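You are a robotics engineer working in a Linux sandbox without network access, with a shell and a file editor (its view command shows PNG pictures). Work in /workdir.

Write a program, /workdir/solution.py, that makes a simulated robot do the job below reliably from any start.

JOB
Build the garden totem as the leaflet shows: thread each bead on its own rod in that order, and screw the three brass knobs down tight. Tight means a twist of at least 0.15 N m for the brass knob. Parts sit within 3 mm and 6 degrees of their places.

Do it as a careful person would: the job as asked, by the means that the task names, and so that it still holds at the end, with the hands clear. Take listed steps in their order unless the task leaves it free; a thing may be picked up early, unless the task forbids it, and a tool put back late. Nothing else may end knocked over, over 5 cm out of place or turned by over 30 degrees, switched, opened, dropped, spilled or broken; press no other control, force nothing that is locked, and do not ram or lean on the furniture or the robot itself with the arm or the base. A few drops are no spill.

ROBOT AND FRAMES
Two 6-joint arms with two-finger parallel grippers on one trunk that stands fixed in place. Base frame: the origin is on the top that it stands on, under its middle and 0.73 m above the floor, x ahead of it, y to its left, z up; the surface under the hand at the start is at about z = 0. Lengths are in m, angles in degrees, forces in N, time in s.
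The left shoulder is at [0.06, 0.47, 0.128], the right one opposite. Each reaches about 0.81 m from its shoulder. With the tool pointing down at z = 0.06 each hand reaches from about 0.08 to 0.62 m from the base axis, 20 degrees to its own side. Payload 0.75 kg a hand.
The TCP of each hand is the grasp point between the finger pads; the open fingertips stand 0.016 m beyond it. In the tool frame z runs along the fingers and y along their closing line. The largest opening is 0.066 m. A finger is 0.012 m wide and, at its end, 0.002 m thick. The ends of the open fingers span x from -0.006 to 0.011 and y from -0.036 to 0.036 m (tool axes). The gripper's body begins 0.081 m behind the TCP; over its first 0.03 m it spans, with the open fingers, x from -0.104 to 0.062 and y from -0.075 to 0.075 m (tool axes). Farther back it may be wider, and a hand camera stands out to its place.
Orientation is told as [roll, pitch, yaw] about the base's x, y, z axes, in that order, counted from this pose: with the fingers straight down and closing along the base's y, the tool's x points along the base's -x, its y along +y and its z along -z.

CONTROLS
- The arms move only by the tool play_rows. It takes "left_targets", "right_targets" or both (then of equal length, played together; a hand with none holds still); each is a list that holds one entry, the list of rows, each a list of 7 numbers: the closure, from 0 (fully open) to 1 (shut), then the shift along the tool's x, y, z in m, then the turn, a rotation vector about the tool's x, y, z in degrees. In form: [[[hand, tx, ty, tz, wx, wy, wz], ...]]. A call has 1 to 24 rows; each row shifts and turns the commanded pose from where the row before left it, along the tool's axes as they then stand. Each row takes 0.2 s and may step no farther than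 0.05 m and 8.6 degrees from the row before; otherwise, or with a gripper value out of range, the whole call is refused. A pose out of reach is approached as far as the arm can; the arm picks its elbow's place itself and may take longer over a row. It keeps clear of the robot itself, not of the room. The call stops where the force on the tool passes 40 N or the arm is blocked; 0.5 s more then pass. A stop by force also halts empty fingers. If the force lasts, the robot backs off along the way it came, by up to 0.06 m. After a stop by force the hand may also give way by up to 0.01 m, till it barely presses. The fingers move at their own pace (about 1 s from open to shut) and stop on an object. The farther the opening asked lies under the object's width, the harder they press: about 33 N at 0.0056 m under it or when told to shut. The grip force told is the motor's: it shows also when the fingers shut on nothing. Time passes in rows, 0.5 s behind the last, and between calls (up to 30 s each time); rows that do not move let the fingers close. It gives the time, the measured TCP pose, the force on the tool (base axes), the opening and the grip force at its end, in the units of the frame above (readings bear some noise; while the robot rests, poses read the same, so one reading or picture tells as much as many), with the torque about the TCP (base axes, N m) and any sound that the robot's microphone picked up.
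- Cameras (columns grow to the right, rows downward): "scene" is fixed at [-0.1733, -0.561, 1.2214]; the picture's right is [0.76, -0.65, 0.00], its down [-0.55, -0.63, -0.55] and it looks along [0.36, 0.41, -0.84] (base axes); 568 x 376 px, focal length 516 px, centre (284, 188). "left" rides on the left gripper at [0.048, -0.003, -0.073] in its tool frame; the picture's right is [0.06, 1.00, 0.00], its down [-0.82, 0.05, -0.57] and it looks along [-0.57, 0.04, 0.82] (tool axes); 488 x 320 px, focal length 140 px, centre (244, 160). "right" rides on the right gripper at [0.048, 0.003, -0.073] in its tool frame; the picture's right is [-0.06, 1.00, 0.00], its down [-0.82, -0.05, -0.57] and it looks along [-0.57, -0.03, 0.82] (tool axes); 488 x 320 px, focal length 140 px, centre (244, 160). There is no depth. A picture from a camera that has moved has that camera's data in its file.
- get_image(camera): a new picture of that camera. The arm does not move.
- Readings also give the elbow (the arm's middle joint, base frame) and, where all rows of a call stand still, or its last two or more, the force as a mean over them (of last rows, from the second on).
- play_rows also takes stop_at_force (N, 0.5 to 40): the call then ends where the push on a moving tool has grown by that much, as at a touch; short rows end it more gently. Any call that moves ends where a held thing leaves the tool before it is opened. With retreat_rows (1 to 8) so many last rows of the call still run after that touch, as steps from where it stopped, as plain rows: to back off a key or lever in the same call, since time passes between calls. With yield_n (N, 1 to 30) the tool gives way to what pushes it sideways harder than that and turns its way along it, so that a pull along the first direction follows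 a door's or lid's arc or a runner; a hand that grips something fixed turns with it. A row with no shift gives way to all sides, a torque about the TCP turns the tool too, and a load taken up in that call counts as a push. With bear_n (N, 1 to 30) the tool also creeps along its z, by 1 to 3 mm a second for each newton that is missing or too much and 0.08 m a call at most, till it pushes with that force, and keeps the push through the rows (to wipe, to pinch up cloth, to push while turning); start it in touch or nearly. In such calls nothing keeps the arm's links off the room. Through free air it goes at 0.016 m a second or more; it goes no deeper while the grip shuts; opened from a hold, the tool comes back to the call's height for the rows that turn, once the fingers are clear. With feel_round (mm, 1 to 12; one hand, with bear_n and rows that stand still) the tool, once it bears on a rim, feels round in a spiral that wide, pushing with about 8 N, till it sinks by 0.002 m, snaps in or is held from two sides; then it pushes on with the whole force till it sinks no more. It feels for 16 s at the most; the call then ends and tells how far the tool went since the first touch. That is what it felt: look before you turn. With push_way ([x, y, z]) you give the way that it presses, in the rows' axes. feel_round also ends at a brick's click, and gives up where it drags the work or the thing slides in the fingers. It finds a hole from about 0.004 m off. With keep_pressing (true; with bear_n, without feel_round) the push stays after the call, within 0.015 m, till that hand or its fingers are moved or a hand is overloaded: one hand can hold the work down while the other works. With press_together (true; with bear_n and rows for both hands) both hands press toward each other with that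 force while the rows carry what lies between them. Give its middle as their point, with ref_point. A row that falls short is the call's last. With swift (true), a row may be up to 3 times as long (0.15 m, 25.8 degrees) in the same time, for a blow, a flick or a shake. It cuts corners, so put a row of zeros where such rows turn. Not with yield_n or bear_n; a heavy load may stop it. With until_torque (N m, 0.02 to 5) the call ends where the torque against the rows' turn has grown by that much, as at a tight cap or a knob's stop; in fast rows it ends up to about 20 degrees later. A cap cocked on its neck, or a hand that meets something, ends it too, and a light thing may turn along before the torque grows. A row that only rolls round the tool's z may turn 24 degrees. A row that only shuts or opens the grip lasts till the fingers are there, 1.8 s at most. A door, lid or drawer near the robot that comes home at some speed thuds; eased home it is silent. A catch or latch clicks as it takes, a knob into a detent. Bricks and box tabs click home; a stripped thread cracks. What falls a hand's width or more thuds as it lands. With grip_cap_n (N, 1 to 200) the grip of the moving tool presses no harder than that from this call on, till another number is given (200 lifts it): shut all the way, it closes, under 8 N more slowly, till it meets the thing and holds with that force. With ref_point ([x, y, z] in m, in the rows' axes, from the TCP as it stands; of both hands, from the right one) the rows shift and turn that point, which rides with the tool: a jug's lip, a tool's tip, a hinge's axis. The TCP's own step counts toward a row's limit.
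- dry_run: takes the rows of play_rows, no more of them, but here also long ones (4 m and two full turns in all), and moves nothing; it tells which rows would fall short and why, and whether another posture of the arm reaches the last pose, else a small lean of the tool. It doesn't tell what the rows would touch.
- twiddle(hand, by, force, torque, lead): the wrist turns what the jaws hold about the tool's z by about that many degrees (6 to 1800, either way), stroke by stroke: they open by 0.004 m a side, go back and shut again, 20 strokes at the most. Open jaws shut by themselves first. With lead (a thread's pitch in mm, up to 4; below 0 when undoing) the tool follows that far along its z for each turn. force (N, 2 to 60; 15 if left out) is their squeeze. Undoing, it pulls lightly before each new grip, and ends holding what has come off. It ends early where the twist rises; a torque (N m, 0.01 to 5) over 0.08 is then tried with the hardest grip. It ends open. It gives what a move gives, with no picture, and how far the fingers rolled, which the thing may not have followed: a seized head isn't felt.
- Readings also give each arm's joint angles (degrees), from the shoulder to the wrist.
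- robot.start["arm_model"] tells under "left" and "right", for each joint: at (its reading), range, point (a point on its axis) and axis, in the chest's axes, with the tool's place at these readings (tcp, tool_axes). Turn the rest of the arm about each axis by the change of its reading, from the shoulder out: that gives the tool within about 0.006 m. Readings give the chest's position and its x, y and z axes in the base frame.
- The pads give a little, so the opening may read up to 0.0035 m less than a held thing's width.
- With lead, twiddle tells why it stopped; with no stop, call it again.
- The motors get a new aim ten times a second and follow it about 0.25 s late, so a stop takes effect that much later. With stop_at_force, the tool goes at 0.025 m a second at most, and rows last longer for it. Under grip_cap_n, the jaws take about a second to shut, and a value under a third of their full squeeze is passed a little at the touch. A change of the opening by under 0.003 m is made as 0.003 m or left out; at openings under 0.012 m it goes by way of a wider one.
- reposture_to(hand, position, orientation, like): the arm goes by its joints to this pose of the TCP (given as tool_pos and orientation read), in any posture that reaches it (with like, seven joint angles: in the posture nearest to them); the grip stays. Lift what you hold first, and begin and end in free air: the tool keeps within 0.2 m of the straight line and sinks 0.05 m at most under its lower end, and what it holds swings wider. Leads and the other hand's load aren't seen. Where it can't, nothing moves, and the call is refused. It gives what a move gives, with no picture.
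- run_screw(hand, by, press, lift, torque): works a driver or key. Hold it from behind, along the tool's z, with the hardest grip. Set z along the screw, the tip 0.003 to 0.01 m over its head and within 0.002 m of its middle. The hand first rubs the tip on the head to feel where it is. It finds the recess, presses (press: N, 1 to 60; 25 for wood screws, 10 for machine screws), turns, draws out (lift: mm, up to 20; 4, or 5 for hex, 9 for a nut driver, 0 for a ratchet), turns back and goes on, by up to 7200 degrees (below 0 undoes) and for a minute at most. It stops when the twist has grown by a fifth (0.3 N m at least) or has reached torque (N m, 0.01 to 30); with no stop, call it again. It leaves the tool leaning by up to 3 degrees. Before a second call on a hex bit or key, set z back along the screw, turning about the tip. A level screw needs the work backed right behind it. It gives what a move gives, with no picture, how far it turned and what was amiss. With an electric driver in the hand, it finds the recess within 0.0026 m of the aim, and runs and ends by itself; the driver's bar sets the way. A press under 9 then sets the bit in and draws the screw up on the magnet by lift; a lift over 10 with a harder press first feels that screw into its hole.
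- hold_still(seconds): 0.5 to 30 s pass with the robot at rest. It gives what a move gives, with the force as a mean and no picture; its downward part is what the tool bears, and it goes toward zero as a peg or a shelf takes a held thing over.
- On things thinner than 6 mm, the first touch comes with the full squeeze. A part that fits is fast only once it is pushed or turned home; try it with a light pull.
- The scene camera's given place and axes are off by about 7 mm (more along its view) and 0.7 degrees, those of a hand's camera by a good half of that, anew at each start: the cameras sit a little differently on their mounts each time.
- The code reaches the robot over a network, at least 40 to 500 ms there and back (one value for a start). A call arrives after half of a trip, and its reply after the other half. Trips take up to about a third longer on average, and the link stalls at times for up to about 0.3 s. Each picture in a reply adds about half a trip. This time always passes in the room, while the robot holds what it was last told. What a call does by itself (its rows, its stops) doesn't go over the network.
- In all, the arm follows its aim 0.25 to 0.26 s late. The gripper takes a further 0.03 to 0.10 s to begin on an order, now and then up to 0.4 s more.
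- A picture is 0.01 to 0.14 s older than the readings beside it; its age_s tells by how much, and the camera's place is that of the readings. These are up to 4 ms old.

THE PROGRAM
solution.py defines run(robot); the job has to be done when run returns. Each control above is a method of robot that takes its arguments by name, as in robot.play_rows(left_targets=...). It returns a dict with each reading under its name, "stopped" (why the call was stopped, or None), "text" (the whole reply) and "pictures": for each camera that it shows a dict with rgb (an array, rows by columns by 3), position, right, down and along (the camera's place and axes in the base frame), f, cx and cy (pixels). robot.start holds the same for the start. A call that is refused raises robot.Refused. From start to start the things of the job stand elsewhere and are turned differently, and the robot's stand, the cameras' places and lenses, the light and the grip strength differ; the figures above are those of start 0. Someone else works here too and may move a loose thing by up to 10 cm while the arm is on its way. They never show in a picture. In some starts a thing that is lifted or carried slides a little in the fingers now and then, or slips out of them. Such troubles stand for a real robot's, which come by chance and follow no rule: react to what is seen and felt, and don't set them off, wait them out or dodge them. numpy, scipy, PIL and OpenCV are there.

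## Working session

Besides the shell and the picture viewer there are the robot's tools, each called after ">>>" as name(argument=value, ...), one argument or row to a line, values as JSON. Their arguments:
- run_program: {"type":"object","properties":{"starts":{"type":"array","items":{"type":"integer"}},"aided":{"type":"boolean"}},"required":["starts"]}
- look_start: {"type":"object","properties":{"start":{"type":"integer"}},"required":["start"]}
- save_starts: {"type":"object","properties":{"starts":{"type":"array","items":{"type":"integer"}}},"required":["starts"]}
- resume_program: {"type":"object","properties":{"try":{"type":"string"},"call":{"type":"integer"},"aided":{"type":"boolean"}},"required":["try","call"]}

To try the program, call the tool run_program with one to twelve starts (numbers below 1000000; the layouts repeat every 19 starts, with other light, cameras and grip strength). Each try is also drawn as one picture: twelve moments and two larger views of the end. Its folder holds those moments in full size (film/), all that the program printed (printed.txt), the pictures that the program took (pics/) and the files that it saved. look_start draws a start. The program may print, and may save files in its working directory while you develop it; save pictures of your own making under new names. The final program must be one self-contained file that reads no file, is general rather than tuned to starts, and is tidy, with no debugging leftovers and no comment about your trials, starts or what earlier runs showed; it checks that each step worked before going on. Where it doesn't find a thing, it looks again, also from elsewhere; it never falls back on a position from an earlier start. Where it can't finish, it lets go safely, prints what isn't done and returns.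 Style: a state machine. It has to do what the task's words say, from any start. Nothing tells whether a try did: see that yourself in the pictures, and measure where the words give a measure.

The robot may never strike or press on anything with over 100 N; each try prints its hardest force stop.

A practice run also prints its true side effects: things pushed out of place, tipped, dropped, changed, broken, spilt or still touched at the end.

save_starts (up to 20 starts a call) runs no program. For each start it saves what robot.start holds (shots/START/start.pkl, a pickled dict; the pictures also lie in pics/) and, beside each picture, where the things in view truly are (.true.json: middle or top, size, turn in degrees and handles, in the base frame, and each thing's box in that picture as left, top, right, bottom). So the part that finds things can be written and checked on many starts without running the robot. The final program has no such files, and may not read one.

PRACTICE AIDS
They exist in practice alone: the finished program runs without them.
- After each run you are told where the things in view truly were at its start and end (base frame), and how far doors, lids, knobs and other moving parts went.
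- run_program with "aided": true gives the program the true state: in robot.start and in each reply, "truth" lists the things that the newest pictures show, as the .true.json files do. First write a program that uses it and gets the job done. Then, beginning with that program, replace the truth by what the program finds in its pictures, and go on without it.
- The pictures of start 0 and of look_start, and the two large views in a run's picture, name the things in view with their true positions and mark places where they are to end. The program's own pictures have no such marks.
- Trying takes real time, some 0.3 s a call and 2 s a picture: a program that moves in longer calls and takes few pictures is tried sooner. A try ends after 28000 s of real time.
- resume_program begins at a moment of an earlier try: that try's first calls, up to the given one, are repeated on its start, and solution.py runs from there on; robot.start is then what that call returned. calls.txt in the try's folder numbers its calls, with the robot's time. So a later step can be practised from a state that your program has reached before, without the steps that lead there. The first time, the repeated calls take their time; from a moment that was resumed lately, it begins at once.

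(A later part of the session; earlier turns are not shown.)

```bash
cd /workdir && cat src/p1_geometry.py src/p3_scene.py src/dev.py
```

```text
"""Build the garden totem: thread sixteen beads on three rods and screw three knobs down tight.

The hand cameras survey the table and calibrate both arms on what they see. A state machine then
takes the parts one by one in the leaflet's order: look, grasp, check, thread or screw, check.
Lengths are in metres and angles in radians, unless a name says degrees.
"""
from collections import Counter
from copy import copy
from dataclasses import dataclass
from itertools import product

import cv2
import numpy as np
from scipy.spatial.transform import Rotation

DEG = np.pi / 180
UP = np.array([0.0, 0.0, 1.0])

# ---------------------------------------------------------------------------------------------
# The kit
# ---------------------------------------------------------------------------------------------

# The leaflet's rods from left to right as seen from the label, each from the bottom up.
LEAFLET = (
    ("green disc", "white round", "brown tapered", "blue disc", "yellow barrel"),
    ("blue barrel", "yellow disc", "green round", "white tapered", "brown disc", "blue round"),
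    ("brown round", "white disc", "blue tapered", "green barrel", "yellow tapered"),
)
RODS = range(len(LEAFLET))
KNOB = "brass knob"
BEADS = [kind for stack in LEAFLET for kind in stack]

BOARD_SIZE = np.array([0.28, 0.76, 0.012])
BASE_SIZE = np.array([0.0886, 0.2288, 0.0295])    # the label lies along the base's -x edge
SHEET_SIZE, SHEET_LEAN = np.array([0.297, 0.42, 0]), 30 * DEG
ROD_PLACES = (0.08, 0.0, -0.08)               # along the base's y
ROD_RADIUS = 0.0028
THREAD = 0.010                                # a rod's length above its last bead
TRAVEL, PITCH = 0.0065, 0.001                 # how far a knob screws down in all, and in a turn


def circle(radius, height, count=32):
    angle = np.arange(count) * 2 * np.pi / count
    return np.stack([radius * np.cos(angle), radius * np.sin(angle), np.full(count, height)], 1)


class Shape:
    """A convex solid of revolution about z, given by (radius, height) corners in millimetres.

    The last corner is the rim of its flat face; hole is the rim of the hole in that face.
    """

    def __init__(self, corners, hole, symmetric=True):
        corners = np.array(corners) / 1000
        self.symmetric, self.face, self.hole = symmetric, corners[-1], np.array(hole) / 1000
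        self.corners = np.r_[corners, corners * [1, -1]] if symmetric else corners
        self.points = np.concatenate([circle(*corner) for corner in self.corners])
        self.radius, self.half = self.corners.max(0)

    def extent(self, cosine):
        """How far the solid reaches in a direction that has this cosine to its axis."""
        return (self.corners @ [np.sqrt(np.maximum(0.0, 1 - cosine ** 2)), cosine]).max(0)


SHAPES = {
    "disc": Shape([(26, 3.8), (12.1, 8.5)], (3.45, 6.5)),
    "round": Shape([(17.3, 5), (9.2, 14)], (3.45, 12)),
    "tapered": Shape([(21.5, 3.1), (9.1, 11.4)], (3.45, 9.4)),
    "barrel": Shape([(15, 5), (13.6, 13)], (3.45, 11)),
    "knob": Shape([(2, 11), (5.5, 10.1), (9, 7.9), (11.4, 5.2), (12.5, 2.5), (12.4, -11)], (4.2, -11),
                  symmetric=False),
}


def shape_of(kind):
    return SHAPES[kind.split()[1]]


def stack_height(kinds):
    return sum(2 * shape_of(kind).half for kind in kinds)


# ---------------------------------------------------------------------------------------------
# Rotations and the arms' kinematics (all of it works on stacks of poses as well)
# ---------------------------------------------------------------------------------------------

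SIDES = {"left": 1, "right": -1}
SHOULDERS = {side: np.array([0.06, 0.47 * sign, 0.128]) for side, sign in SIDES.items()}
UPPER_ARM, FOREARM, HAND, ELBOW_OFFSET = 0.3059, 0.3, 0.1998, 11.22 * DEG
TOOL_DOWN = np.diag([-1.0, 1.0, -1.0])
LEAST_BEND = 8 * DEG                          # a straighter elbow does not follow its aims


def unit(vector):
    return vector / (np.linalg.norm(vector, axis=-1, keepdims=True) + 1e-12)


def angle_between(a, b):
    return np.arccos(np.clip(np.sum(unit(a) * unit(b), axis=-1), -1, 1))


def turn(axis, angle):
    """Rotation about axis 0 (x), 1 (y) or 2 (z)."""
    i, j = (axis + 1) % 3, (axis + 2) % 3
    matrix = np.zeros(np.shape(angle) + (3, 3))
    matrix[..., axis, axis] = 1
    matrix[..., i, i] = matrix[..., j, j] = np.cos(angle)
    matrix[..., j, i] = np.sin(angle)
    matrix[..., i, j] = -matrix[..., j, i]
    return matrix


def rotation(vector):
    return cv2.Rodrigues(np.asarray(vector, float))[0]


def rotation_vector(matrix):
    return Rotation.from_matrix(matrix).as_rotvec()


def swing(start, end):
    """The shortest rotation that takes one direction to another."""
    return rotation(unit(np.cross(start, end) + [1e-9, 0, 0]) * angle_between(start, end))


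def hand_pose(azimuth, lean, roll=0.0):
    """Fingers down, leaning towards the azimuth; a positive lean has the camera underneath."""
    return turn(2, azimuth) @ turn(1, np.pi - lean) @ turn(2, roll)


def forward(side, joints):
    """TCP position and tool axes at these joint angles."""
    q = np.moveaxis(np.asarray(joints), -1, 0)
    waist = turn(2, q[0])
    forearm = waist @ turn(1, q[1] + q[2])
    axes = forearm @ turn(2, q[3]) @ turn(1, q[4]) @ turn(2, q[5])
    upper = waist @ turn(1, q[1] + ELBOW_OFFSET)
    links = UPPER_ARM * upper[..., 2] + FOREARM * forearm[..., 2] + HAND * axes[..., 2]
    return SHOULDERS[side] + links, axes


def inverse(side, position, axes, least_bend=3 * DEG):
    """Elbow-up joint angles for a pose; out of reach, the elbow comes out with the least bend."""
    x, y, z = np.moveaxis(position - HAND * axes[..., 2] - SHOULDERS[side], -1, 0)
    cosine = (x * x + y * y + z * z - UPPER_ARM ** 2 - FOREARM ** 2) / (2 * UPPER_ARM * FOREARM)
    bend = np.arccos(np.clip(cosine, -1, np.cos(least_bend)))
    waist = np.arctan2(y, x)
    upper = np.arctan2(np.hypot(x, y), z) - np.arctan2(FOREARM * np.sin(bend),
                                                       UPPER_ARM + FOREARM * np.cos(bend))
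    wrist = np.swapaxes(turn(2, waist) @ turn(1, upper + bend), -1, -2) @ axes
    return np.stack([waist, upper - ELBOW_OFFSET, bend + ELBOW_OFFSET,
                     np.arctan2(wrist[..., 1, 2], wrist[..., 0, 2]),
                     np.arccos(np.clip(wrist[..., 2, 2], -1, 1)),
                     np.arctan2(wrist[..., 2, 1], -wrist[..., 2, 0])], -1)


def joint_twists(side, joints):
    """Columns that tell how each joint moves the hand: shift at the origin, then turn."""
    q = joints
    waist = turn(2, q[0])
    forearm = waist @ turn(1, q[1] + q[2])
    hand = forearm @ turn(2, q[3]) @ turn(1, q[4])
    elbow = SHOULDERS[side] + UPPER_ARM * (waist @ turn(1, q[1] + ELBOW_OFFSET))[:, 2]
    wrist = elbow + FOREARM * forearm[:, 2]
    axes = np.array([UP, waist[:, 1], waist[:, 1], forearm[:, 2], hand[:, 1], hand[:, 2]])
    points = np.array([SHOULDERS[side]] * 2 + [elbow] + [wrist] * 3)
    return np.r_[np.cross(points, axes).T, axes.T]


# ---------------------------------------------------------------------------------------------
# Finding the things on the table
# ---------------------------------------------------------------------------------------------

GLAZES = ("green", "blue", "brown", "yellow", "white")
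FLAT = [0.05, 0.05, 0.0007, 0.3 * DEG, 0.3 * DEG, 0.1]     # spreads of a part that sits flat
FREE = [0.05, 0.05, 0.006, 0.4, 0.4, 0.4]                  # and of one that may lie anyhow
SEEN = 0.3                                                 # agreement that shows a thing is there


def grid(xs, ys, height):
    return np.stack([*np.meshgrid(xs, ys, indexing="ij"), np.full((len(xs), len(ys)), height)], -1)


def learn_wood(views):
    """Take each camera's colour for the board, whose middle lies straight ahead of the robot."""
    points = grid(np.arange(0.24, 0.44, 0.01), np.arange(-0.3, 0.31, 0.01), BOARD_SIZE[2])
    for calibration in {view.calibration for view in views}:
        colours = [view.sample(view.project(points)[0])[view.sees(points, view.bare, 0)]
                   for view in views if view.calibration is calibration]
        logs = np.log(np.concatenate(colours) + 4)
        light = logs.mean(1, keepdims=True)
        calibration.wood = np.median(logs - light, 0) + np.median(light)


def blobs(view):
    """Patches of a part's size in a glaze that stands out, as (glaze, pixel, height)."""
    tint = view.tint(cv2.GaussianBlur(view.rgb, (0, 0), 0.6))
    for glaze in GLAZES[:-1]:
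        mask = ((MATERIALS[glaze](*tint) > 0.5) & (view.bare < 0)).astype(np.uint8)
        for outline in cv2.findContours(mask, cv2.RETR_EXTERNAL, cv2.CHAIN_APPROX_SIMPLE)[0]:
            moments = cv2.moments(cv2.convexHull(outline))
            if moments["m00"] >= 6:
                pixel = np.array([moments["m10"], moments["m01"]]) / moments["m00"]
                depth = view.project(view.on_level(pixel, 0.023))[1]
                area = moments["m00"] * (depth / view.focal) ** 2 / np.linalg.norm(view.rays(pixel))
                if 0.012 < 2 * np.sqrt(area / np.pi) < 0.07:
                    yield glaze, pixel, 0.023


def holes(view):
    """Dark pits in a bare clay face, as (the glaze round it or else "barrel", pixel, height)."""
    light = cv2.GaussianBlur(np.log(view.rgb[..., 0] + 20), (0, 0), 0.8)
    pits = (light == cv2.erode(light, np.ones((7, 7)))) & (view.bare < 0)
    pits &= cv2.blur(light, (9, 9)) - light > 0.08
    for pixel in np.argwhere(pits)[:, ::-1].astype(float):
        rings = view.on_level(pixel, 0.031) + [circle(0.0075, 0), circle(0.015, -0.003)]
        face, body = np.moveaxis(view.tint(view.sample(view.project(rings)[0])), 1, 0)
        depth = np.sort(face[2])[1] - view.tint(view.sample(pixel[None, None]))[2].item()
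        if depth > 0.25 and MATERIALS["wood"](*face).mean() > 0.4:
            share, glaze = max((MATERIALS[glaze](*body).mean(), glaze) for glaze in GLAZES)
            yield glaze if share > 0.4 else "barrel", pixel, 0.031


def sightings(view):
    return [(word, pixel, height) for word, pixel, height in (*blobs(view), *holes(view))
            if within_sight(view, view.on_level(pixel, height))]


def within_sight(view, point):
    sight = view.position - point
    return np.linalg.norm(sight) < 0.48 and unit(sight)[2] > 0.45 and -0.1 < point[0] < 0.8


def align_views(views):
    """A first calibration: the joint offsets that bring all sightings of a part together."""
    seen = [(view, word, pixel, height) for view in views for word, pixel, height in sightings(view)
            if view.on_level(pixel, height)[0] < 0.47]
    alike = np.array([[a[0] is not b[0] and a[1] == b[1] for b in seen] for a in seen])
    calibrations = list(dict.fromkeys(view.calibration for view in views))
    stiffness = np.concatenate([c.joints.spread for c in calibrations]) ** -2.0
    for blur in np.geomspace(0.02, 0.004, 10):
        motions = {view: joint_twists(view.calibration.side, view.joints) for view in views}
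        points, jacobian = np.zeros((len(seen), 2)), np.zeros((len(seen), 2, len(stiffness)))
        for k, (view, _, pixel, height) in enumerate(seen):
            point, ray = view.on_level(pixel, height), view.rays(pixel)
            moves = motions[view][:3] + np.cross(motions[view][3:].T, point).T
            slot = 6 * calibrations.index(view.calibration)
            points[k] = point[:2]
            jacobian[k, :, slot:slot + 6] = moves[:2] - np.outer(ray[:2] / ray[2], moves[2])
        bonds = alike * np.exp(-np.sum((points[:, None] - points) ** 2, 2) / (2 * blur ** 2))
        bonds /= np.sqrt(np.outer(bonds.sum(1) + 1, bonds.sum(1) + 1)) * blur ** 2
        springs = np.diag(bonds.sum(1)) - bonds
        pull = -stiffness * np.concatenate([c.joints.value for c in calibrations])
        matrix = np.diag(stiffness)
        for axis in range(2):
            matrix += jacobian[:, axis].T @ springs @ jacobian[:, axis]
            pull -= jacobian[:, axis].T @ springs @ points[:, axis]
        for calibration, step in zip(calibrations, np.linalg.solve(matrix, pull).reshape(-1, 6)):
            calibration.joints.shift(step)
        for view in views:
            view.place()


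def overlay(views, points, material):
    """How well each point of a grid suits a material, mostly by the nearest views of it."""
    total, weights = 0, 1e-3
    for view in views:
        weight = view.sees(points, view.bare, 0) / np.sum((points - view.position) ** 2, -1) ** 2
        suits = MATERIALS[material](*view.tint(view.sample(view.project(points)[0])))
        total, weights = total + weight * suits, weights + weight
    return (total / weights).astype(np.float32)


def find_rectangle(views, material, size, height):
    """The place and axes of the level rectangle that best stands out as this material."""
    cell = 0.005
    points = grid(np.arange(0.05, 0.62, cell), np.arange(-0.55, 0.55, cell), height)
    suits = overlay(views, points, material)
    span = np.arange(-int(size[1] / cell * 0.7), int(size[1] / cell * 0.7) + 1) * cell
    best = []
    for yaw in np.arange(-90, 90, 4) * DEG:
        outside = (abs(grid(span, span, 0) @ turn(2, yaw)) - size / 2)[..., :2].max(-1)
        inner, rim = outside < 0, (outside >= 0) & (outside < 0.025)
        kernel = (inner / inner.sum() - rim / rim.sum()).astype(np.float32)
        match = cv2.filter2D(suits, -1, kernel, borderType=cv2.BORDER_REPLICATE)
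        best.append((match.max(), yaw, match.argmax()))
    _, yaw, cell_index = max(best)
    return points.reshape(-1, 3)[cell_index], turn(2, yaw)


def best_views(views, point, count):
    """Near views that show a point, from directions as different as there are."""
    views = [view for view in views if within_sight(view, point)
             and view.sees(point + circle(0.015, 0, 4), view.bare, 0).all()]
    chosen = []

    def cost(view):
        sight = view.position - point
        repeats = sum(np.exp(-angle_between(sight, c.position - point) / 0.3) for c in chosen)
        return np.linalg.norm(sight) * (1 + repeats)

    while views and len(chosen) < count:
        chosen.append(min(views, key=cost))
        views.remove(chosen[-1])
    return chosen


def seeds(views, base):
    """Places at which several sightings agree, each with a word of the kinds it may be."""
    seen = {}
    for view in views:
        for word, pixel, height in sightings(view):
            height += BASE_SIZE[2] * (base.inside(view.on_level(pixel, height + BASE_SIZE[2])) > 0)
            seen.setdefault(word, []).append(view.on_level(pixel, height)[:2])
    for word, points in seen.items():
        points = np.array(points)
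        while len(points):
            apart = np.linalg.norm(points[:, None] - points, axis=2)
            middle = np.exp(-(apart / 0.008) ** 2).sum(1).argmax()
            group = points[apart[middle] < 0.011]
            place = np.r_[group.mean(0), 0.02]
            if len(group) >= min(2, len(best_views(views, place, 3)) / 2):
< truncated lines 323-373 >
... known = [part.kind for part in [*self.loose, view.load] if part] + sum(self.base.stacks, [])
        return list((Counter(BEADS + [KNOB] * len(LEAFLET)) - Counter(known)).elements())

    def bodies(self, without=None):
        return [body for body in [self.base, *self.loose] if body is not without]

    def ground(self, point):
        return max(self.board.ground(point), self.base.ground(point))

    def find_base(self, views, stacks):
        """Look for the base, and tell its front by the label."""
        height = BOARD_SIZE[2] + BASE_SIZE[2]
        base = Base(*find_rectangle(views, "slate", BASE_SIZE, height), [[] for _ in RODS])
        adjust([base], views, (5, 3))
        label = grid(np.linspace(0.027, 0.038, 4), np.linspace(-0.04, 0.04, 12), 0)
        back, front = (overlay(views, base.world(label * sign), "dark").mean() for sign in (1, -1))
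        self.base = Base(base.position, base.axes @ turn(2, np.pi * (front > back)), stacks)

    def follow_base(self, views):
        """Fit the base anew near where it stood; False, and no change, if it is not found there."""
        fits, others = [], self.bodies(without=self.base)
        for x, y, yaw in [(0, 0, 0), *product((-0.007, 0.007), (-0.007, 0.007), (-0.07, 0.07))]:
            base = self.base.levelled()
            base.shift(np.array([x, y, 0, 0, 0, yaw]))
            for reaches in ((9, 5), (3, 2)):
                adjust([base], views, reaches, [base, *others])
            fits.append((agreement(base, views, [base, *others]), base))
            if fits[-1][0] > 1.5 * SEEN:
                break
        score, base = max(fits, key=lambda fit: fit[0])
        self.base = base if score > SEEN else self.base
        return score > SEEN

    def follow_rod(self, rod, view):
        """Move the base by the little that brings a rod's end to where a close view shows it."""
        end = Rod(self.base, rod, [0.001, 0.001, 0.0002, 0, 0, 0])
        adjust([end], [view], (2, 2), [self.base])
        self.base.position = self.base.position + end.position - self.base.tip(rod)
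        return agreement(end, [view], [self.base]) > SEEN / 2

    def topmost(self, rod, view, rise=0.0, doubt=0.004):
        """The part that a rod should bear last, about so far above its seat, as a view shows it."""
        seated = self.base.threaded(rod)[-1]
        rest = Base(self.base.position, self.base.axes, self.base.stacks)
        rest.stacks[rod] = rest.stacks[rod][:-1]
        view = view.behind([rest] if seated.kind != KNOB else [])
        part = Part(seated.kind, seated.position + rise * UP, UP, [0.001, 0.001, doubt, 0, 0, 0])
        adjust([part], [view], (8, 4, 2))
        near = np.linalg.norm(part.position - seated.position - rise * UP) < 0.008
        return part if near and agreement(part, [view]) > 0.8 * SEEN else None

    def try_part(self, kind, place, axis, views, close=False):
        """Fit one kind at a place; gives the merit of the fit, and the part."""
        part = Part(kind, place, axis, FREE[:3] + [0, 0, 0])
        part.position[2] = self.ground(place) + part.shape.extent(-axis[2])
        adjust([part], views, (10, 5) if close else ())
        part.loosen(FREE)
        adjust([part], views, (4, 3, 2))
        clearance = part.position[2] - part.shape.extent(-part.axis[2])
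        resting = -0.006 < clearance < max(self.ground(place), BOARD_SIZE[2]) + 0.008
        near = np.hypot(*(part.position - place)[:2]) < 0.02
        return merit(part, views) if resting and near else 0.0, part

    def find_parts(self, views, lying=True):
        """Look for the kinds that are missing, and take the best fits as loose parts."""
        wanted, tried = self.missing(views[-1]), []
        views = [view.behind(self.base.parts) for view in views]

        def overlaps(place, radius):
            return any(np.hypot(*(place - part.position)[:2]) < 0.7 * (radius + part.shape.radius)
                       for part in self.loose)

        places = [(word, place, best_views(views, place, 3)) for word, place in seeds(views, self.base)
                  if self.leaflet.local(place)[2] > 0 or abs(self.leaflet.local(place)[1]) > 0.22]
        for upright, enough in ((True, 0.07), (False, 0.005))[:1 + lying]:
            for (word, place, near), kind in product(places, sorted(set(wanted))):
                suits = word in kind.replace("brass", "yellow")
                if suits and near and not overlaps(place, 0.005):
                    tried += [self.try_part(kind, place, axis, near)
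                              for axis in ([UP] if upright else lying_axes(kind))]
            tried.sort(key=lambda trial: -trial[0] * (1 - 0.2 * ramp(trial[1].tilt, 0.3, 0.8)))
            for score, part in tried:
                mistaken = any(kind == part.kind and np.linalg.norm(place - part.position) < 0.01
                               for kind, place in self.mistakes) and score < 0.05
                if (score > enough and part.kind in wanted and not mistaken
                        and not overlaps(part.position, part.shape.radius)):
                    wanted.remove(part.kind)
                    self.loose.append(part)
                    self.settle(part, best_views(views, part.position, 5))

    def settle(self, part, views, reaches=(3, 2)):
        """Set a part flat on what it stands on if it is nearly so, and fit it again."""
        edge = min(abs(slab.inside(part.position)) for slab in (self.board, self.base))
        flat = part.tilt < (25 if edge > part.shape.radius else 8) * DEG
        if flat:
            part.axes = np.eye(3)
            part.position = np.r_[part.position[:2], self.ground(part.position) + part.shape.half]
        part.loosen(FLAT if flat else FREE)
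        adjust([part], views, reaches, self.bodies(without=part))

    def follow_part(self, part, views):
        """Fit a loose part anew from where it lay; False, and no change, if it is not found there."""
        before = copy(part)
        part.loosen(FLAT if part.tilt < 2 * DEG else [0.05, 0.05, 0.001, 0.05, 0.05, 0.05])
        adjust([part], views, (8, 4, 2), self.bodies(without=part))
        found = agreement(part, views, self.bodies(without=part)) > 0.7 * SEEN
        if not found:
            part.position, part.axes = before.position, before.axes
        return found

    def recognise(self, part, views):
        """Learn from close views how a part lies; if it is not there, it is loose no more."""
        views = [view.behind(self.base.parts) for view in views]
        score, best = max((self.try_part(part.kind, part.position, axis, views, close=True)
                           for axis in [UP, part.axis, *lying_axes(part.kind)]),
                          key=lambda trial: trial[0])
        if score < 0.01:
            self.loose.remove(part)
            self.mistakes.append((part.kind, part.position))
            return False
        part.position, part.axes = best.position, best.axes
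        self.settle(part, views)
        return True

    def in_doubt(self, part, views):
        """Whether views that should show a loose part well fail to."""
        views, others, trial = best_views(views, part.position, 3), self.bodies(part), copy(part)
        if evidence(part, views, others)[1] < 4 * part.shape.radius:
            return False
        trial.loosen([0.004, 0.004, 0.001, 0, 0, 0])
        adjust([trial], views, (4, 2), others)
        return agreement(trial, views, others) < SEEN / 2

    def review(self, views, thorough=False):
        """Look for the parts that are missing or not where they were; True if any was found."""
        doubted = [part for part in self.loose if self.in_doubt(part, views)]
        self.loose = [part for part in self.loose if part not in doubted]
        count = len(self.loose)
        if self.missing(views[-1]):
            self.find_parts(views, lying=thorough)
        found = len(self.loose) > count
        for part in doubted:
            self.loose += [part] if part.kind in self.missing(views[-1]) else []
        return found


# ======================= development wrappers =======================
import pickle, time, traceback, copy as _copy
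cv2.setNumThreads(1)
np.set_printoptions(precision=1, suppress=True, linewidth=200)
LOG = []
_print = print
TRACE = open("trace.txt", "w")
def trace_line(*a): _print(*a, file=TRACE, flush=True)
def print(*a):
    trace_line(*a); _print("t%.0f p%d" % (CUR["time"], CUR["pics"]), *a)
CUR = {"state": None, "job": None, "pics": 0, "calls": 0, "time": 0, "truth": None}
_note = Arm.note
def note(self, reply):
    CUR["calls"] += 1; CUR["time"] = reply["time"]; CUR["gf"] = max(CUR.get("gf", 0), reply[self.side + "_gripper_force"])
    heard = [l for l in reply["text"].split("\n") if "heard" in l]
    if heard or reply.get("stopped"): (trace_line if "torque grew" in str(reply.get("stopped")) else print)("    !", CUR["time"], heard, str(reply.get("stopped"))[:110])
    return _note(self, reply)
Arm.note = note
def look(self):
    r = self.robot.get_image(camera=self.side)
    self.picture = r["pictures"][self.side]
    view = self.last_view(); self.reading = view.reading
    CUR["pics"] += 1; CUR["calls"] += 1; CUR["truth"] = r.get("truth")
    job = CUR["job"]
    LOG.append(dict(n=CUR["pics"], call=CUR["calls"], state=CUR["state"], side=self.side, gap=self.gap, truth=r.get("truth"), rod=job.rod,
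                    picture={k: v for k, v in self.picture.items() if k != "rgb"},
                    blob=pickle.dumps(pack(job))))
    return view
Arm.look = look
def pk(b):
    return None if b is None else (getattr(b, "kind", None), b.position, b.axes)
def pack(job):
    s = job.scene
    d = dict(load=pk(job.arm.load), part=pk(job.part), cal={k: (a.calibration.joints.value, a.calibration.mount.value, a.calibration.wood, a.calibration.camera_position, a.calibration.camera_axes) for k, a in job.arms.items()})
    if s: d.update(board=pk(s.board), leaflet=pk(s.leaflet), base=pk(s.base), stacks=s.base.stacks, loose=[pk(p) for p in s.loose])
    return d
def mm(v): return str((np.asarray(v) * 1000).round(1)).replace("  ", " ")
def wrap(cls, name, show):
    f = getattr(cls, name) if cls else globals()[name]
    def g(*a, **k):
        r = f(*a, **k)
        t = show(r, *a, **k)
        if t: trace_line("    ", name, t)
        return r
    setattr(cls, name, g) if cls else globals().__setitem__(name, g)
_agreement = agreement
def inroom(load, v):
    p = Part(load.kind, v.from_tool(load.position), v.tool_axes @ load.axis); p.held = True; return p
def agreement(*a, **k):
    CUR["agree"] = r = _agreement(*a, **k); return r
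wrap(None, "fit_load", lambda r, v: "%.2f %s tilt %.0f (was %s %.0f) gap %.1f" % (_agreement(inroom(r, v), [v]) if r else 0, r and mm(r.position), np.arctan2(r.axis[0], -r.axis[2]) / DEG if r else 0, mm(v.load.position), np.arctan2(v.load.axis[0], -v.load.axis[2]) / DEG, v.gap * 1000))
wrap(Scene, "follow_base", lambda r, s, v: "%s %.2f %s %s" % (r, CUR["agree"], mm(s.base.value[:3]), s.base.value[3:] / DEG))
_frod = Scene.follow_rod
def frod(s, rod, view):
    p = s.base.position; r = _frod(s, rod, view); trace_line("     follow_rod", r, "%.2f" % CUR["agree"], mm(s.base.position - p), "tip", mm(s.base.tip(rod))); return r
Scene.follow_rod = frod
wrap(Scene, "topmost", lambda r, s, rod, v, *a: "%.2f %s" % (CUR["agree"], r and mm(r.position - s.base.threaded(rod)[-1].position)))
wrap(Scene, "follow_part", lambda r, s, p, v: "%s %.2f %s at %s" % (r, CUR["agree"], mm(p.value[:3]), mm(p.position)))
wrap(Scene, "recognise", lambda r, s, p, v: "%s %.2f %s tilt %.0f" % (r, _agreement(p, v), mm(p.position), p.tilt / DEG))
wrap(Scene, "in_doubt", lambda r, s, p, v: r and "%s %s %.2f" % (p.kind, mm(p.position), CUR["agree"]))
wrap(Scene, "review", lambda r, s, v, **k: r and "found; last %s %s" % (s.loose[-1].kind, mm(s.loose[-1].position)))
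wrap(Arm, "centre", lambda r, a, o, p, t: mm(a.point(o) - p))
wrap(Arm, "move", lambda r, a, o, p, *x, **k: CUR["state"] in ("thread", "release", "regrip", "put_down", "grasp", "shift_base", "catch_thread") and mm(a.point(o) - p))
wrap(Job, "best_plan", lambda r, j, t: "none" if not r else "%s cost %.1f lean %.0f slant %.0f rod %s at %s gap %.0f" % (r.side, r.cost, angle_between(r.axes[:, 2], -UP) / DEG, angle_between(r.load.axis, -UP) / DEG, r.on_rod, mm(r.point), r.gap * 1000))
wrap(Arm, "roll", lambda r, a, x, *o, **k: CUR["state"] in ("screw", "tighten") and "%.0f -> %.0f twist %.2f gap %.1f" % (x / DEG, a.reading[5] / DEG, a.twist, a.gap * 1000))
STOP = RESUME = None
SNAP = {}
import zlib, base64, types
def snapshot(job, name):
    d = dict(job.__dict__); d.pop("robot"); d.pop("survey", None); arms = {}
    for k, a in job.arms.items():
        arms[k] = b = copy(a); b.robot = None; b.picture = dict(a.picture, rgb=np.zeros(a.picture["rgb"].shape, np.uint8))
    d["arms"], d["arm"] = arms, arms[job.arm.side]
    d["blind"] = [types.SimpleNamespace(position=v.position) for v in job.blind]
    return name, zlib.compress(pickle.dumps((d, name, dict(pics=CUR["pics"], calls=CUR["calls"]))), 1)
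def run(robot):
    import sys
    if getattr(sys.modules.get(__name__), "Job", None) is not Job:
        sys.modules[__name__] = types.ModuleType("snapshots"); sys.modules[__name__].__dict__.update(globals())
    job = CUR["job"] = Job.__new__(Job) if RESUME else Job(robot)
    def state_wrap(name):
        f = getattr(Job, name)
        def g(self):
            CUR["state"] = name
            if name == "choose" and STOP and STOP(self): return None
            if self.scene: SNAP[CUR["calls"] - 2] = snapshot(self, name)
            if name != "choose": trace_line("%s t%.0f c%d p%d cpu%.0f" % (name, CUR["time"], CUR["calls"] - 2, CUR["pics"], time.process_time()), "" if self.rod is None else "rod %d %s #%d" % (self.rod, self.base.stacks[self.rod][-1] if self.rod in self.unproved else self.wanted(self.rod), self.attempts[self.rod]))
            return f(self)
        g.__name__ = name
        setattr(Job, name, g)
    for name in STATES: state_wrap(name)
    try:
        if RESUME:
            d, name, cur = pickle.loads(zlib.decompress(base64.b64decode(RESUME)))
            d["robot"] = robot
            for a in d["arms"].values(): a.robot = robot
            job.tries, job.blind = 0, []; job.__dict__.update(d); CUR.update(cur); job.arm.note(robot.start); CUR["calls"] -= 1
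            job.survey = getattr(job, name)
        job.run()
        print("END t%.0f c%d p%d cpu%.0f" % (CUR["time"], CUR["calls"], CUR["pics"], time.process_time()), job.tight, [len(s) for s in job.base.stacks], "grip", CUR["gf"])
    except Exception:
        print(traceback.format_exc())
    finally:
        pickle.dump(LOG, open("log.pkl", "wb")); pickle.dump(SNAP, open("snap.pkl", "wb"))
STATES = "survey choose search examine approach grasp inspect put_down aim thread release verify catch_thread screw regrip tighten recover finish shift_base".split()
STATES = [s for s in STATES if hasattr(Job, s)]
```

```bash
cd /workdir && cat src/p2_vision.py; cat e4.py; cat resume.py; cat w2.py
```

```text
# ---------------------------------------------------------------------------------------------
# Pictures, and fitting known solids to the edges in them
# ---------------------------------------------------------------------------------------------

def ramp(value, low, high):
    return np.clip((value - low) / (high - low), 0, 1)


# How well a colour suits a material, from its log redness, yellowness and lightness against wood.
MATERIALS = {
    "green": lambda r, y, light: ramp(-r, 0.12, 0.3) * ramp(0.6 * y - r, 0.1, 0.3),
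    "blue": lambda r, y, light: ramp(-y, 0.28, 0.5),
    "brown": lambda r, y, light: ramp(r - 0.5 * y, 0.05, 0.15) * ramp(r, 0, 0.1),
    "yellow": lambda r, y, light: ramp(y, 0.15, 0.4),
    "brass": lambda r, y, light: ramp(y, 0.12, 0.35),
    "white": lambda r, y, light: (ramp(-r - y, 0.08, 0.2) * ramp(light, -0.7, -0.3)
                                  * ramp(-np.hypot(r, y), -0.42, -0.3)),
    "wood": lambda r, y, light: ramp(r + y, -0.17, -0.07) * ramp(-np.hypot(r, y), -0.22, -0.12),
    "slate": lambda r, y, light: (ramp(-r - y, 0.1, 0.25) * ramp(-light, -0.1, 0.15)
                                  * ramp(-np.hypot(r, y), -0.5, -0.38)),
    "dark": lambda r, y, light: ramp(-light, 0.2, 1.1),
    "shade": lambda r, y, light: -2 * light,
}

# Two edges of a finger that meet its tip, as the hand camera sees them; y counts from the pad.
FINGER_EDGES = np.array([[0.0150, 0.0139, -0.015], [0.0084, 0.0007, 0.016],
                         [-0.0016, 0.0006, 0.016], [-0.0141, 0.0035, -0.025]])
FINGER_ROOT = np.array([[0.019, 0.025, -0.036], [0.019, 0.09, -0.04], [0.02, 0.09, -0.07],
                        [-0.028, 0.005, -0.07]])


class Unknown:
    """Six numbers that a fit may change; each is held to zero by its spread."""

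    def __init__(self, spread):
        self.loosen(spread)

    def loosen(self, spread):
        self.spread, self.value = np.array(spread, float), np.zeros(6)

    def shift(self, step):
        self.value = self.value + step


class Calibration:
    """How one arm's joints and its camera differ from what the readings say."""

    def __init__(self, side, picture, position, axes):
        self.side = side
        self.camera_position = (picture["position"] - position) @ axes
        self.camera_axes = axes.T @ picture_axes(picture)
        self.joints = Unknown(np.array([0.9, 0.6, 0.7, 2.3, 1.5, 2.3]) * DEG)
        self.mount = Unknown([0.004] * 3 + [0.4 * DEG] * 3)
        self.wood = np.log([150.0, 129.0, 104.0])


def picture_axes(picture):
    return np.stack([picture["right"], picture["down"], picture["along"]], 1)


class View:
    """A hand camera's picture, placed by the arm's calibration."""

    def __init__(self, calibration, picture, gap, load=None):
        self.calibration, self.gap, self.load = calibration, gap, load
        self.rgb = picture["rgb"].astype(np.float32)
        self.size = np.array(self.rgb.shape[1::-1])
        self.focal, self.centre = picture["f"], np.array([picture["cx"], picture["cy"]]) - 0.5
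        axes = picture_axes(picture) @ calibration.camera_axes.T
        position = picture["position"] - axes @ calibration.camera_position
        self.reading = inverse(calibration.side, position, axes)
        self.play = Unknown([0.03 * DEG] * 6)
        self.place()

    def place(self):
        calibration, mount = self.calibration, self.calibration.mount.value
        self.joints = self.reading + calibration.joints.value + self.play.value
        self.tool_position, self.tool_axes = forward(calibration.side, self.joints)
        self.position = self.tool_position + self.tool_axes @ (calibration.camera_position
                                                               + mount[:3])
        self.axes = self.tool_axes @ rotation(mount[3:]) @ calibration.camera_axes
        self.bare = self.cover()

    def project(self, points):
        local = (points - self.position) @ self.axes
        depth = local[..., 2]
        return self.centre + self.focal * local[..., :2] / np.maximum(depth, 1e-3)[..., None], depth

    def rays(self, pixels):
        flat = (pixels - self.centre) / self.focal
        return flat @ self.axes[:, :2].T + self.axes[:, 2]

    def on_level(self, pixels, height):
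        rays = self.rays(pixels)
        return self.position + rays * (height - self.position[2]) / np.minimum(rays[..., 2:], -0.05)

    def sample(self, pixels):
        return cv2.remap(self.rgb, pixels.astype(np.float32), None, cv2.INTER_LINEAR,
                         borderMode=cv2.BORDER_REPLICATE)

    def tint(self, colours):
        red, green, blue = np.moveaxis(np.log(colours + 4) - self.calibration.wood, -1, 0)
        return red - green, green - blue, (red + green + blue) / 3

    def from_tool(self, points):
        return self.tool_position + points @ self.tool_axes.T

    def finger(self, points, sign):
        return self.from_tool((points + [0, self.gap / 2, 0]) * [1, sign, 1])

    def cover(self, bodies=(), fingers=True):
        """For each pixel, the height of the highest solid in it: what is lower is hidden there."""
        solids = [(contour.level, contour.points) for body in bodies
                  for contour in body.contours(self) if contour.solid]
        if fingers:
            solids += [(np.inf, self.finger(np.r_[FINGER_EDGES, FINGER_ROOT], sign))
                       for sign in (1, -1)]
        if fingers and self.load:
            solids.append((np.inf, self.from_tool(self.load.world(self.load.shape.points))))
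        cover = np.full(self.rgb.shape[:2], -1, np.float32)
        for level, points in sorted(solids, key=lambda solid: solid[0]):
            pixels, depth = self.project(points)
            if np.sum(depth > 0.01) >= 3:
                hull = cv2.convexHull(pixels[depth > 0.01].round().astype(np.int32))
                cv2.fillConvexPoly(cover, hull, float(level))
                cv2.polylines(cover, [hull], True, float(level), 7 if level == np.inf else 3)
        cover[:2] = cover[-16:] = cover[:, :2] = cover[:, -2:] = np.inf
        return cover

    def behind(self, bodies):
        """A copy of this view in which these bodies hide what is lower than they are."""
        view = copy(self)
        view.bare = self.cover(bodies)
        return view

    def sees(self, points, cover, level):
        pixels, depth = self.project(points)
        cells = np.clip(pixels.round(), 0, self.size - 1).astype(int)
        return (depth > 0.02) & (cover[cells[..., 1], cells[..., 0]] <= level + 0.004)


@dataclass
class Contour:
    """An edge to look for: the outline of some points, with the materials on its two sides."""
    points: np.ndarray
    level: float
    inside: str = None
    outside: str = None
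    trust: float = 0.0        # what an edge counts for that has other colours beside it
    solid: bool = False
    closed: bool = True


class Body(Unknown):
    """A rigid thing; a fit shifts and turns it along the axes of its frame."""
    held, frame = False, np.eye(3)

    def __init__(self, position, axes=np.eye(3), spread=np.zeros(6)):
        super().__init__(spread)
        self.position, self.axes = np.array(position, float), axes

    def shift(self, step):
        super().shift(step)
        self.position = self.position + self.frame @ step[:3]
        self.axes = rotation(self.frame @ step[3:]) @ self.axes

    def world(self, points):
        return self.position + points @ self.axes.T

    def local(self, points):
        return (points - self.position) @ self.axes


class Part(Body):
    """A bead or a knob."""

    def __init__(self, kind, position, axis=UP, spread=np.zeros(6)):
        super().__init__(position, swing(UP, axis), spread)
        self.kind, self.colour, self.shape = kind, kind.split()[0], shape_of(kind)

    @property
    def axis(self):
        return self.axes[:, 2]

    @property
    def tilt(self):
        return np.arccos(np.clip(abs(self.axis[2]) if self.shape.symmetric else self.axis[2], -1, 1))

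    def contours(self, view):
        level, shape = 1.0 if self.held else self.position[2], self.shape
        trust = 0.35 if self.colour == "white" or "barrel" in self.kind or self.held else 0.0
        found = [Contour(self.world(shape.points), level, self.colour, None, trust, solid=True)]
        eye = self.local(view.position)
        end = [1, np.sign(eye[2]) if shape.symmetric else 1]
        radius, height = shape.face * end
        facing = np.sign(height) * unit(eye - height * UP)[2]
        if shape.symmetric and facing > (0.15 if self.held else 0.35):
            found.append(Contour(self.world(circle(radius, height)), level, None, self.colour, trust))
        elif facing > 0.1 and np.hypot(*eye[:2]) > 2 * radius:
            near_half = circle(radius, height)[9:24] @ turn(2, np.arctan2(-eye[1], -eye[0])).T
            found.append(Contour(self.world(near_half), level, trust=0.5, closed=False))
        if facing > (0.5 if shape.symmetric else 0.2):
            found.append(Contour(self.world(circle(*shape.hole * end)), level,
                                 "dark" if shape.symmetric else "shade"))
        return found


def box_points(size):
    """Points along the edges of a box's top and bottom, with the origin in the middle of its top."""
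    run = np.linspace(-0.5, 0.5, 12)
    ring = [(u, v) for w in run for u, v in ((w, 0.5), (w, -0.5), (0.5, w), (-0.5, w))]
    return np.array([(u, v, drop) for u, v in ring for drop in (0, -1)]) * size


class Slab(Body):
    """A flat box of the size SIZE, placed by the middle of its top."""
    SIZE = None

    def inside(self, points):
        """How far inside its edge these points lie, seen from above."""
        x, y, _ = np.moveaxis(abs(self.local(points)), -1, 0)
        return np.minimum(self.SIZE[0] / 2 - x, self.SIZE[1] / 2 - y)

    def distance(self, points):
        return np.maximum(-self.inside(points), points[..., 2] - self.position[2])

    def ground(self, points):
        return np.where(self.inside(points) > 0, self.position[2], 0.0)


class Board(Slab):
    SIZE, POINTS = BOARD_SIZE, box_points(BOARD_SIZE)

    def contours(self, view):
        return [Contour(self.world(self.POINTS), 0.0, "wood")]


class Leaflet(Body):
    """The sheet on its stand: x runs up it from the middle of its foot, z points off its face."""
    PANEL = box_points([0.072, 0.174, 0]) + [0.042, -0.106, 0]
    SHEET = box_points(SHEET_SIZE) + [SHEET_SIZE[0] / 2, 0, 0]

    def contours(self, view):
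        return [Contour(self.world(self.PANEL), 0.0, "dark"),
                Contour(self.world(self.SHEET), 0.0, trust=0.3)]


class Base(Slab):
    """The totem's base with its rods; stacks holds the kinds that each rod bears."""
    SIZE, POINTS = BASE_SIZE, box_points(BASE_SIZE)

    def __init__(self, position, axes, stacks):
        super().__init__(position, axes, [0.05, 0.05, 0.001, 0.4 * DEG, 0.4 * DEG, 0.1])
        self.stacks = [list(stack) for stack in stacks]

    def on_rod(self, rod, height):
        return self.world(np.array([0, ROD_PLACES[rod], height]))

    def tip(self, rod):
        return self.on_rod(rod, stack_height(LEAFLET[rod]) + THREAD)

    def top(self, rod):
        return self.on_rod(rod, stack_height(self.stacks[rod]))

    def threaded(self, rod):
        """The parts on a rod, each where it sits when it is home."""
        stack = self.stacks[rod]
        return [Part(kind, self.on_rod(rod, stack_height(stack[:k]) + shape_of(kind).half))
                for k, kind in enumerate(stack)]

    @property
    def parts(self):
        return [part for rod in RODS for part in self.threaded(rod)]

    def levelled(self):
        """A copy that stands level on the board."""
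        return Base(np.r_[self.position[:2], BOARD_SIZE[2] + BASE_SIZE[2]],
                    self.level.T @ self.axes, self.stacks)

    @property
    def level(self):
        """The small rotation that takes the vertical to the rods' direction."""
        return swing(UP, self.axes[:, 2])

    def far_feet(self, rod):
        return self.world(np.array([[0.035, -0.1, 0], [-0.035, -0.1, 0]]) * np.sign(ROD_PLACES[rod]))

    def dragged(self, rod, pull):
        """The base as it stands after an end rod was carried along; it follows like a trailer."""
        moved = self.levelled()
        for step in [pull / 5] * 5:
            hitch = moved.on_rod(rod, 0)
            lever = hitch - moved.far_feet(rod).mean(0)
            moved.axes = turn(2, np.cross(lever, step)[2] / (lever @ lever)) @ moved.axes
            moved.position = moved.position + hitch + step - moved.on_rod(rod, 0)
        return moved

    def contours(self, view):
        top = Contour(self.world(self.POINTS[::2]), self.position[2], "slate", "wood", solid=True)
        rods = [Rod(self, rod) for rod in RODS if KNOB not in self.stacks[rod]]
        return [top] + [contour for body in rods + self.parts for contour in body.contours(view)]


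class Rod(Body):
    """The bare end of a rod, placed by its tip."""

    def __init__(self, base, rod, spread=np.zeros(6)):
        super().__init__(base.tip(rod), base.axes, spread)
        self.length = np.linalg.norm(base.tip(rod) - base.top(rod))

    def contours(self, view):
        ends = np.r_[circle(ROD_RADIUS, 0, 12), circle(ROD_RADIUS, -self.length, 12)]
        return [Contour(self.world(ends), self.position[2], trust=0.5, solid=True)]


class Fingers(Body):
    """The open fingers: they ride with the camera, so they show how it is mounted."""
    held = True

    def contours(self, view):
        return [Contour(view.finger(FINGER_EDGES, sign)[::-sign], 0.0, "dark", closed=False)
                for sign in (1, -1)]


@dataclass
class Edges:
    """What was found along a contour, point by point."""
    points: np.ndarray
    normals: np.ndarray     # in the picture, outwards
    offsets: np.ndarray     # how many pixels farther out the edge lies
    clarity: np.ndarray     # from 0 to 1
    lengths: np.ndarray     # how much of the contour each point stands for


def trace(view, contour, cover, reach):
    """Search across a contour for its edge, by up to reach pixels; None if it is out of sight."""
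    pixels, depth = view.project(contour.points)
    order = np.flatnonzero(depth > 0.02)
    if len(order) < 3:
        return None
    if contour.closed:
        hull = cv2.convexHull(pixels[order].astype(np.float32), returnPoints=False)[:, 0]
        order = order[np.r_[hull, hull[0]]]
    steps = np.diff(pixels[order], axis=0)
    arc = np.r_[0, np.cumsum(np.hypot(*steps.T) + 1e-9)]
    spacing = np.clip(arc[-1] / 40, 1.2, 5)
    marks = np.arange(0.5, arc[-1], spacing)
    edge = np.searchsorted(arc, marks) - 1
    share = ((marks - arc[edge]) / np.diff(arc)[edge])[:, None]
    points = contour.points[order[edge]] * (1 - share) + contour.points[order[edge + 1]] * share
    seen = view.sees(points, cover, contour.level)
    if seen.sum() < 5:
        return None
    points, normals = points[seen], unit(steps[edge[seen], ::-1] * [1, -1])
    pixels, depth = view.project(points)

    offsets = np.arange(-2 * reach - 4, 2 * reach + 5) / 2
    colours = view.sample(pixels[:, None] + offsets[:, None] * normals[:, None])
    inner, outer = colours[:, 2:-6] + colours[:, 3:-5], colours[:, 5:-3] + colours[:, 6:-2]
    contrast = np.linalg.norm(outer - inner, axis=2) / ((outer + inner).mean(2) + 120)
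    gate, tint = np.full(contrast.shape, contour.trust), view.tint(colours)
    for material, sign in ((contour.inside, 1), (contour.outside, -1)):
        if material:
            suits = MATERIALS[material](*tint)
            suits = (suits[:, :-2] + suits[:, 1:-1] + suits[:, 2:]) / 3
            gate = np.clip(sign * (suits[:, :-6] - suits[:, 6:]), gate, 1)
    offsets, rows = offsets[4:-4], np.arange(len(points))
    merit = np.sqrt(contrast) * gate * np.exp(-0.5 * (offsets / reach) ** 2)
    best = np.clip(merit.argmax(1), 1, len(offsets) - 2)
    for _ in range(2):
        best = np.clip(best - 1 + np.argmax([contrast[rows, best + k] for k in (-1, 0, 1)], 0),
                       1, len(offsets) - 2)
    before, peak, after = (contrast[rows, best + k] for k in (-1, 0, 1))
    bend = np.minimum(before - 2 * peak + after, -1e-6)
    found = offsets[best] + np.clip((before - after) / (4 * bend), -0.5, 0.5)
    clarity = gate[rows, best] * ramp(peak, 0.01, 0.08)
    return Edges(points, normals, found, clarity, spacing * depth / view.focal)


def trace_body(view, body, cover, reach):
    traces = [trace(view, contour, cover, reach) for contour in body.contours(view)]
    columns = zip(*(vars(edges).values() for edges in traces if edges))
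    return Edges(*map(np.concatenate, columns)) if any(traces) else None


def wrenches(view, edges):
    """How many pixels each point moves along its normal per shift and turn about the origin."""
    local = (edges.points - view.position) @ view.axes
    depth = local[:, 2:]
    slope = np.c_[edges.normals, -np.sum(edges.normals * local[:, :2] / depth, 1)]
    push = (slope * view.focal / depth) @ view.axes.T
    return np.c_[push, np.cross(edges.points, push)]


def twists(centre, axes):
    """Columns for shifts along these axes and turns about them, through the centre."""
    return np.block([[axes, np.cross(centre, axes.T).T], [np.zeros((3, 3)), axes]])


def adjust(bodies, views, reaches, others=(), calibrate=False):
    """Move the bodies, and with calibrate the cameras, till their contours lie on the edges."""
    held = any(body.held for body in bodies)
    unknowns = [body for body in bodies if body.spread.any()]
    if calibrate:
        calibrations = list(dict.fromkeys(view.calibration for view in views))
        unknowns += [u for c in calibrations for u in (c.joints, c.mount)]
        unknowns += [view.play for view in views]
    slots = {unknown: np.arange(6) + 6 * k for k, unknown in enumerate(unknowns)}
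    stiffness = np.concatenate([np.maximum(u.spread, 1e-6) ** -2.0 for u in unknowns])
    covers = [{False: view.cover(others) if others else view.bare,
               True: view.cover(fingers=False) if held else None} for view in views]
    for reach in reaches:
        terms = []
        for (view, cover), body in product(zip(views, covers), bodies):
            edges = trace_body(view, body, cover[body.held], reach)
            if not edges:
                continue
            motions = {body: twists(body.position, body.frame)} if body in slots else {}
            if calibrate:
                motions[view.calibration.mount] = -twists(view.position, view.tool_axes)
            if calibrate and not body.held:
                joints = -joint_twists(view.calibration.side, view.joints)
                motions[view.calibration.joints] = motions[view.play] = joints
            terms.append((edges, np.concatenate([slots[unknown] for unknown in motions]),
                          wrenches(view, edges) @ np.hstack(list(motions.values()))))
        pull = -stiffness * np.concatenate([unknown.value for unknown in unknowns])
        step = np.zeros(len(pull))
        for scale in (reach, reach / 2, reach / 4):
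            matrix, vector = np.diag(stiffness), pull.copy()
            for edges, columns, jacobian in terms:
                miss = (edges.offsets - jacobian @ step[columns]) / max(scale, 0.5)
                weighted = jacobian.T * (2 * edges.clarity / (1 + miss ** 2))
                matrix[np.ix_(columns, columns)] += weighted @ jacobian
                vector[columns] += weighted @ edges.offsets
            step = np.linalg.solve(matrix, vector)
        for unknown, slot in slots.items():
            unknown.shift(step[slot])
        for view in views if calibrate else ():
            view.place()


def evidence(body, views, others=()):
    """How much of a body's contours lies on clear edges, and how much is in sight, per view."""
    total = np.zeros(2)
    for view in views:
        cover = view.cover(others, fingers=not body.held) if others or body.held else view.bare
        edges = trace_body(view, body, cover, 2)
        if edges:
            on_edge = edges.clarity * np.exp(-(edges.offsets / 1.1) ** 2)
            total += edges.lengths @ on_edge, edges.lengths.sum()
    return total / max(len(views), 1)


def merit(body, views):
    """The length of contour that speaks for a body, less a toll on all that should show."""
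    confirmed, in_sight = evidence(body, views)
    return confirmed - 0.2 * in_sight


def agreement(body, views, others=()):
    """The share, from 0 to 1, of a body's visible contours that lies on clear edges."""
    confirmed, in_sight = evidence(body, views, others)
    return confirmed / max(in_sight, 1e-6)
from rp import *
import zlib,types
np.set_printoptions(precision=1,suppress=True)
sys.modules['solution']=sys.modules['snapshots']=T
class U(pickle.Unpickler):
    def find_class(s,m,n):
        return getattr(T,n) if hasattr(T,n) and isinstance(getattr(T,n),type) and not m.startswith(('numpy','collections','types')) else super().find_class(m,n)
import io
def snap(run,call):
    name,blob=pickle.load(open(f'/workdir/runs/{run}/snap.pkl','rb'))[call]
    d,name,cur=U(io.BytesIO(zlib.decompress(blob))).load()
    j=Job.__new__(Job);j.tries=0;j.blind=[];j.__dict__.update(d);return j
if __name__=='__main__':
    j=snap('031_start45',150)
    P=j.planner;a=j.arm
    print(a.side,a.joints/DEG,a.pose[0]*1000,a.gap,P.room(a.side,a.joints[None],a.gap)*1000,P.strain(a.side,a.joints))
    plan=j.best_plan(lambda p:p.grasp(j.part,j.rod,j.shunned));g=plan.joints(plan.point+plan.way_out)
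    print(g/DEG,P.room(a.side,g[None],a.gap)*1000)
    try: print(np.array(P.route(a,g))/DEG)
    except Interrupted as e: print(e)
    print([t*1000 for t in P.tips])
import sys,pickle,base64,subprocess
run,call=sys.argv[1],int(sys.argv[2])
name,blob=pickle.load(open(f'/workdir/runs/{run}/snap.pkl','rb'))[call]
print('resume in',name)
subprocess.run(['python','build.py','dev','RESUME=%r'%base64.b64encode(blob).decode(),*sys.argv[3:]])
from t7 import *
import re
class FA:
    def __init__(s,view): s.side=view.calibration.side;s.calibration=view.calibration;s.joints=station(s.side,*PARKED);s.gap=0.066;s.load=None;s.v=view
    def last_view(s):
        v=copy(s.v);v.gap=s.gap;v.load=s.load;v.place();return v
def lean(R): return round(angle_between(R[:,2],-UP)/DEG)
def margin(P,r):
    return max([int(m*1000) for m in np.arange(0,0.06,0.003) if any(np.isfinite(P.screwing_strain(s,P.tips[r],m)) for s in SIDES)],default=-1)
if __name__=='__main__':
  for n in range(19):
    S,V,G=stored(n);arms={v.calibration.side:FA(v) for v in V};P=Planner(S,arms)
    o=''
    if not P.reaches(S.base,0.012):
        plan,rod,pull=P.pull();o='PULL %s r%d %s l%d'%(plan.side,rod,pull[:2].round(3),lean(plan.axes));b=S.base.dragged(rod,pull)
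        o+=' centre moves %s turn %.0f'%(((b.position-S.base.position)*1000).round(),rotation_vector(b.axes@S.base.axes.T)[2]/DEG)
    print(n,(S.base.position[:2]*1000).round(),round(np.arctan2(S.base.axes[1,0],S.base.axes[0,0])/DEG),[(P.screwing_side(r),margin(P,r)) for r in RODS],o)
```

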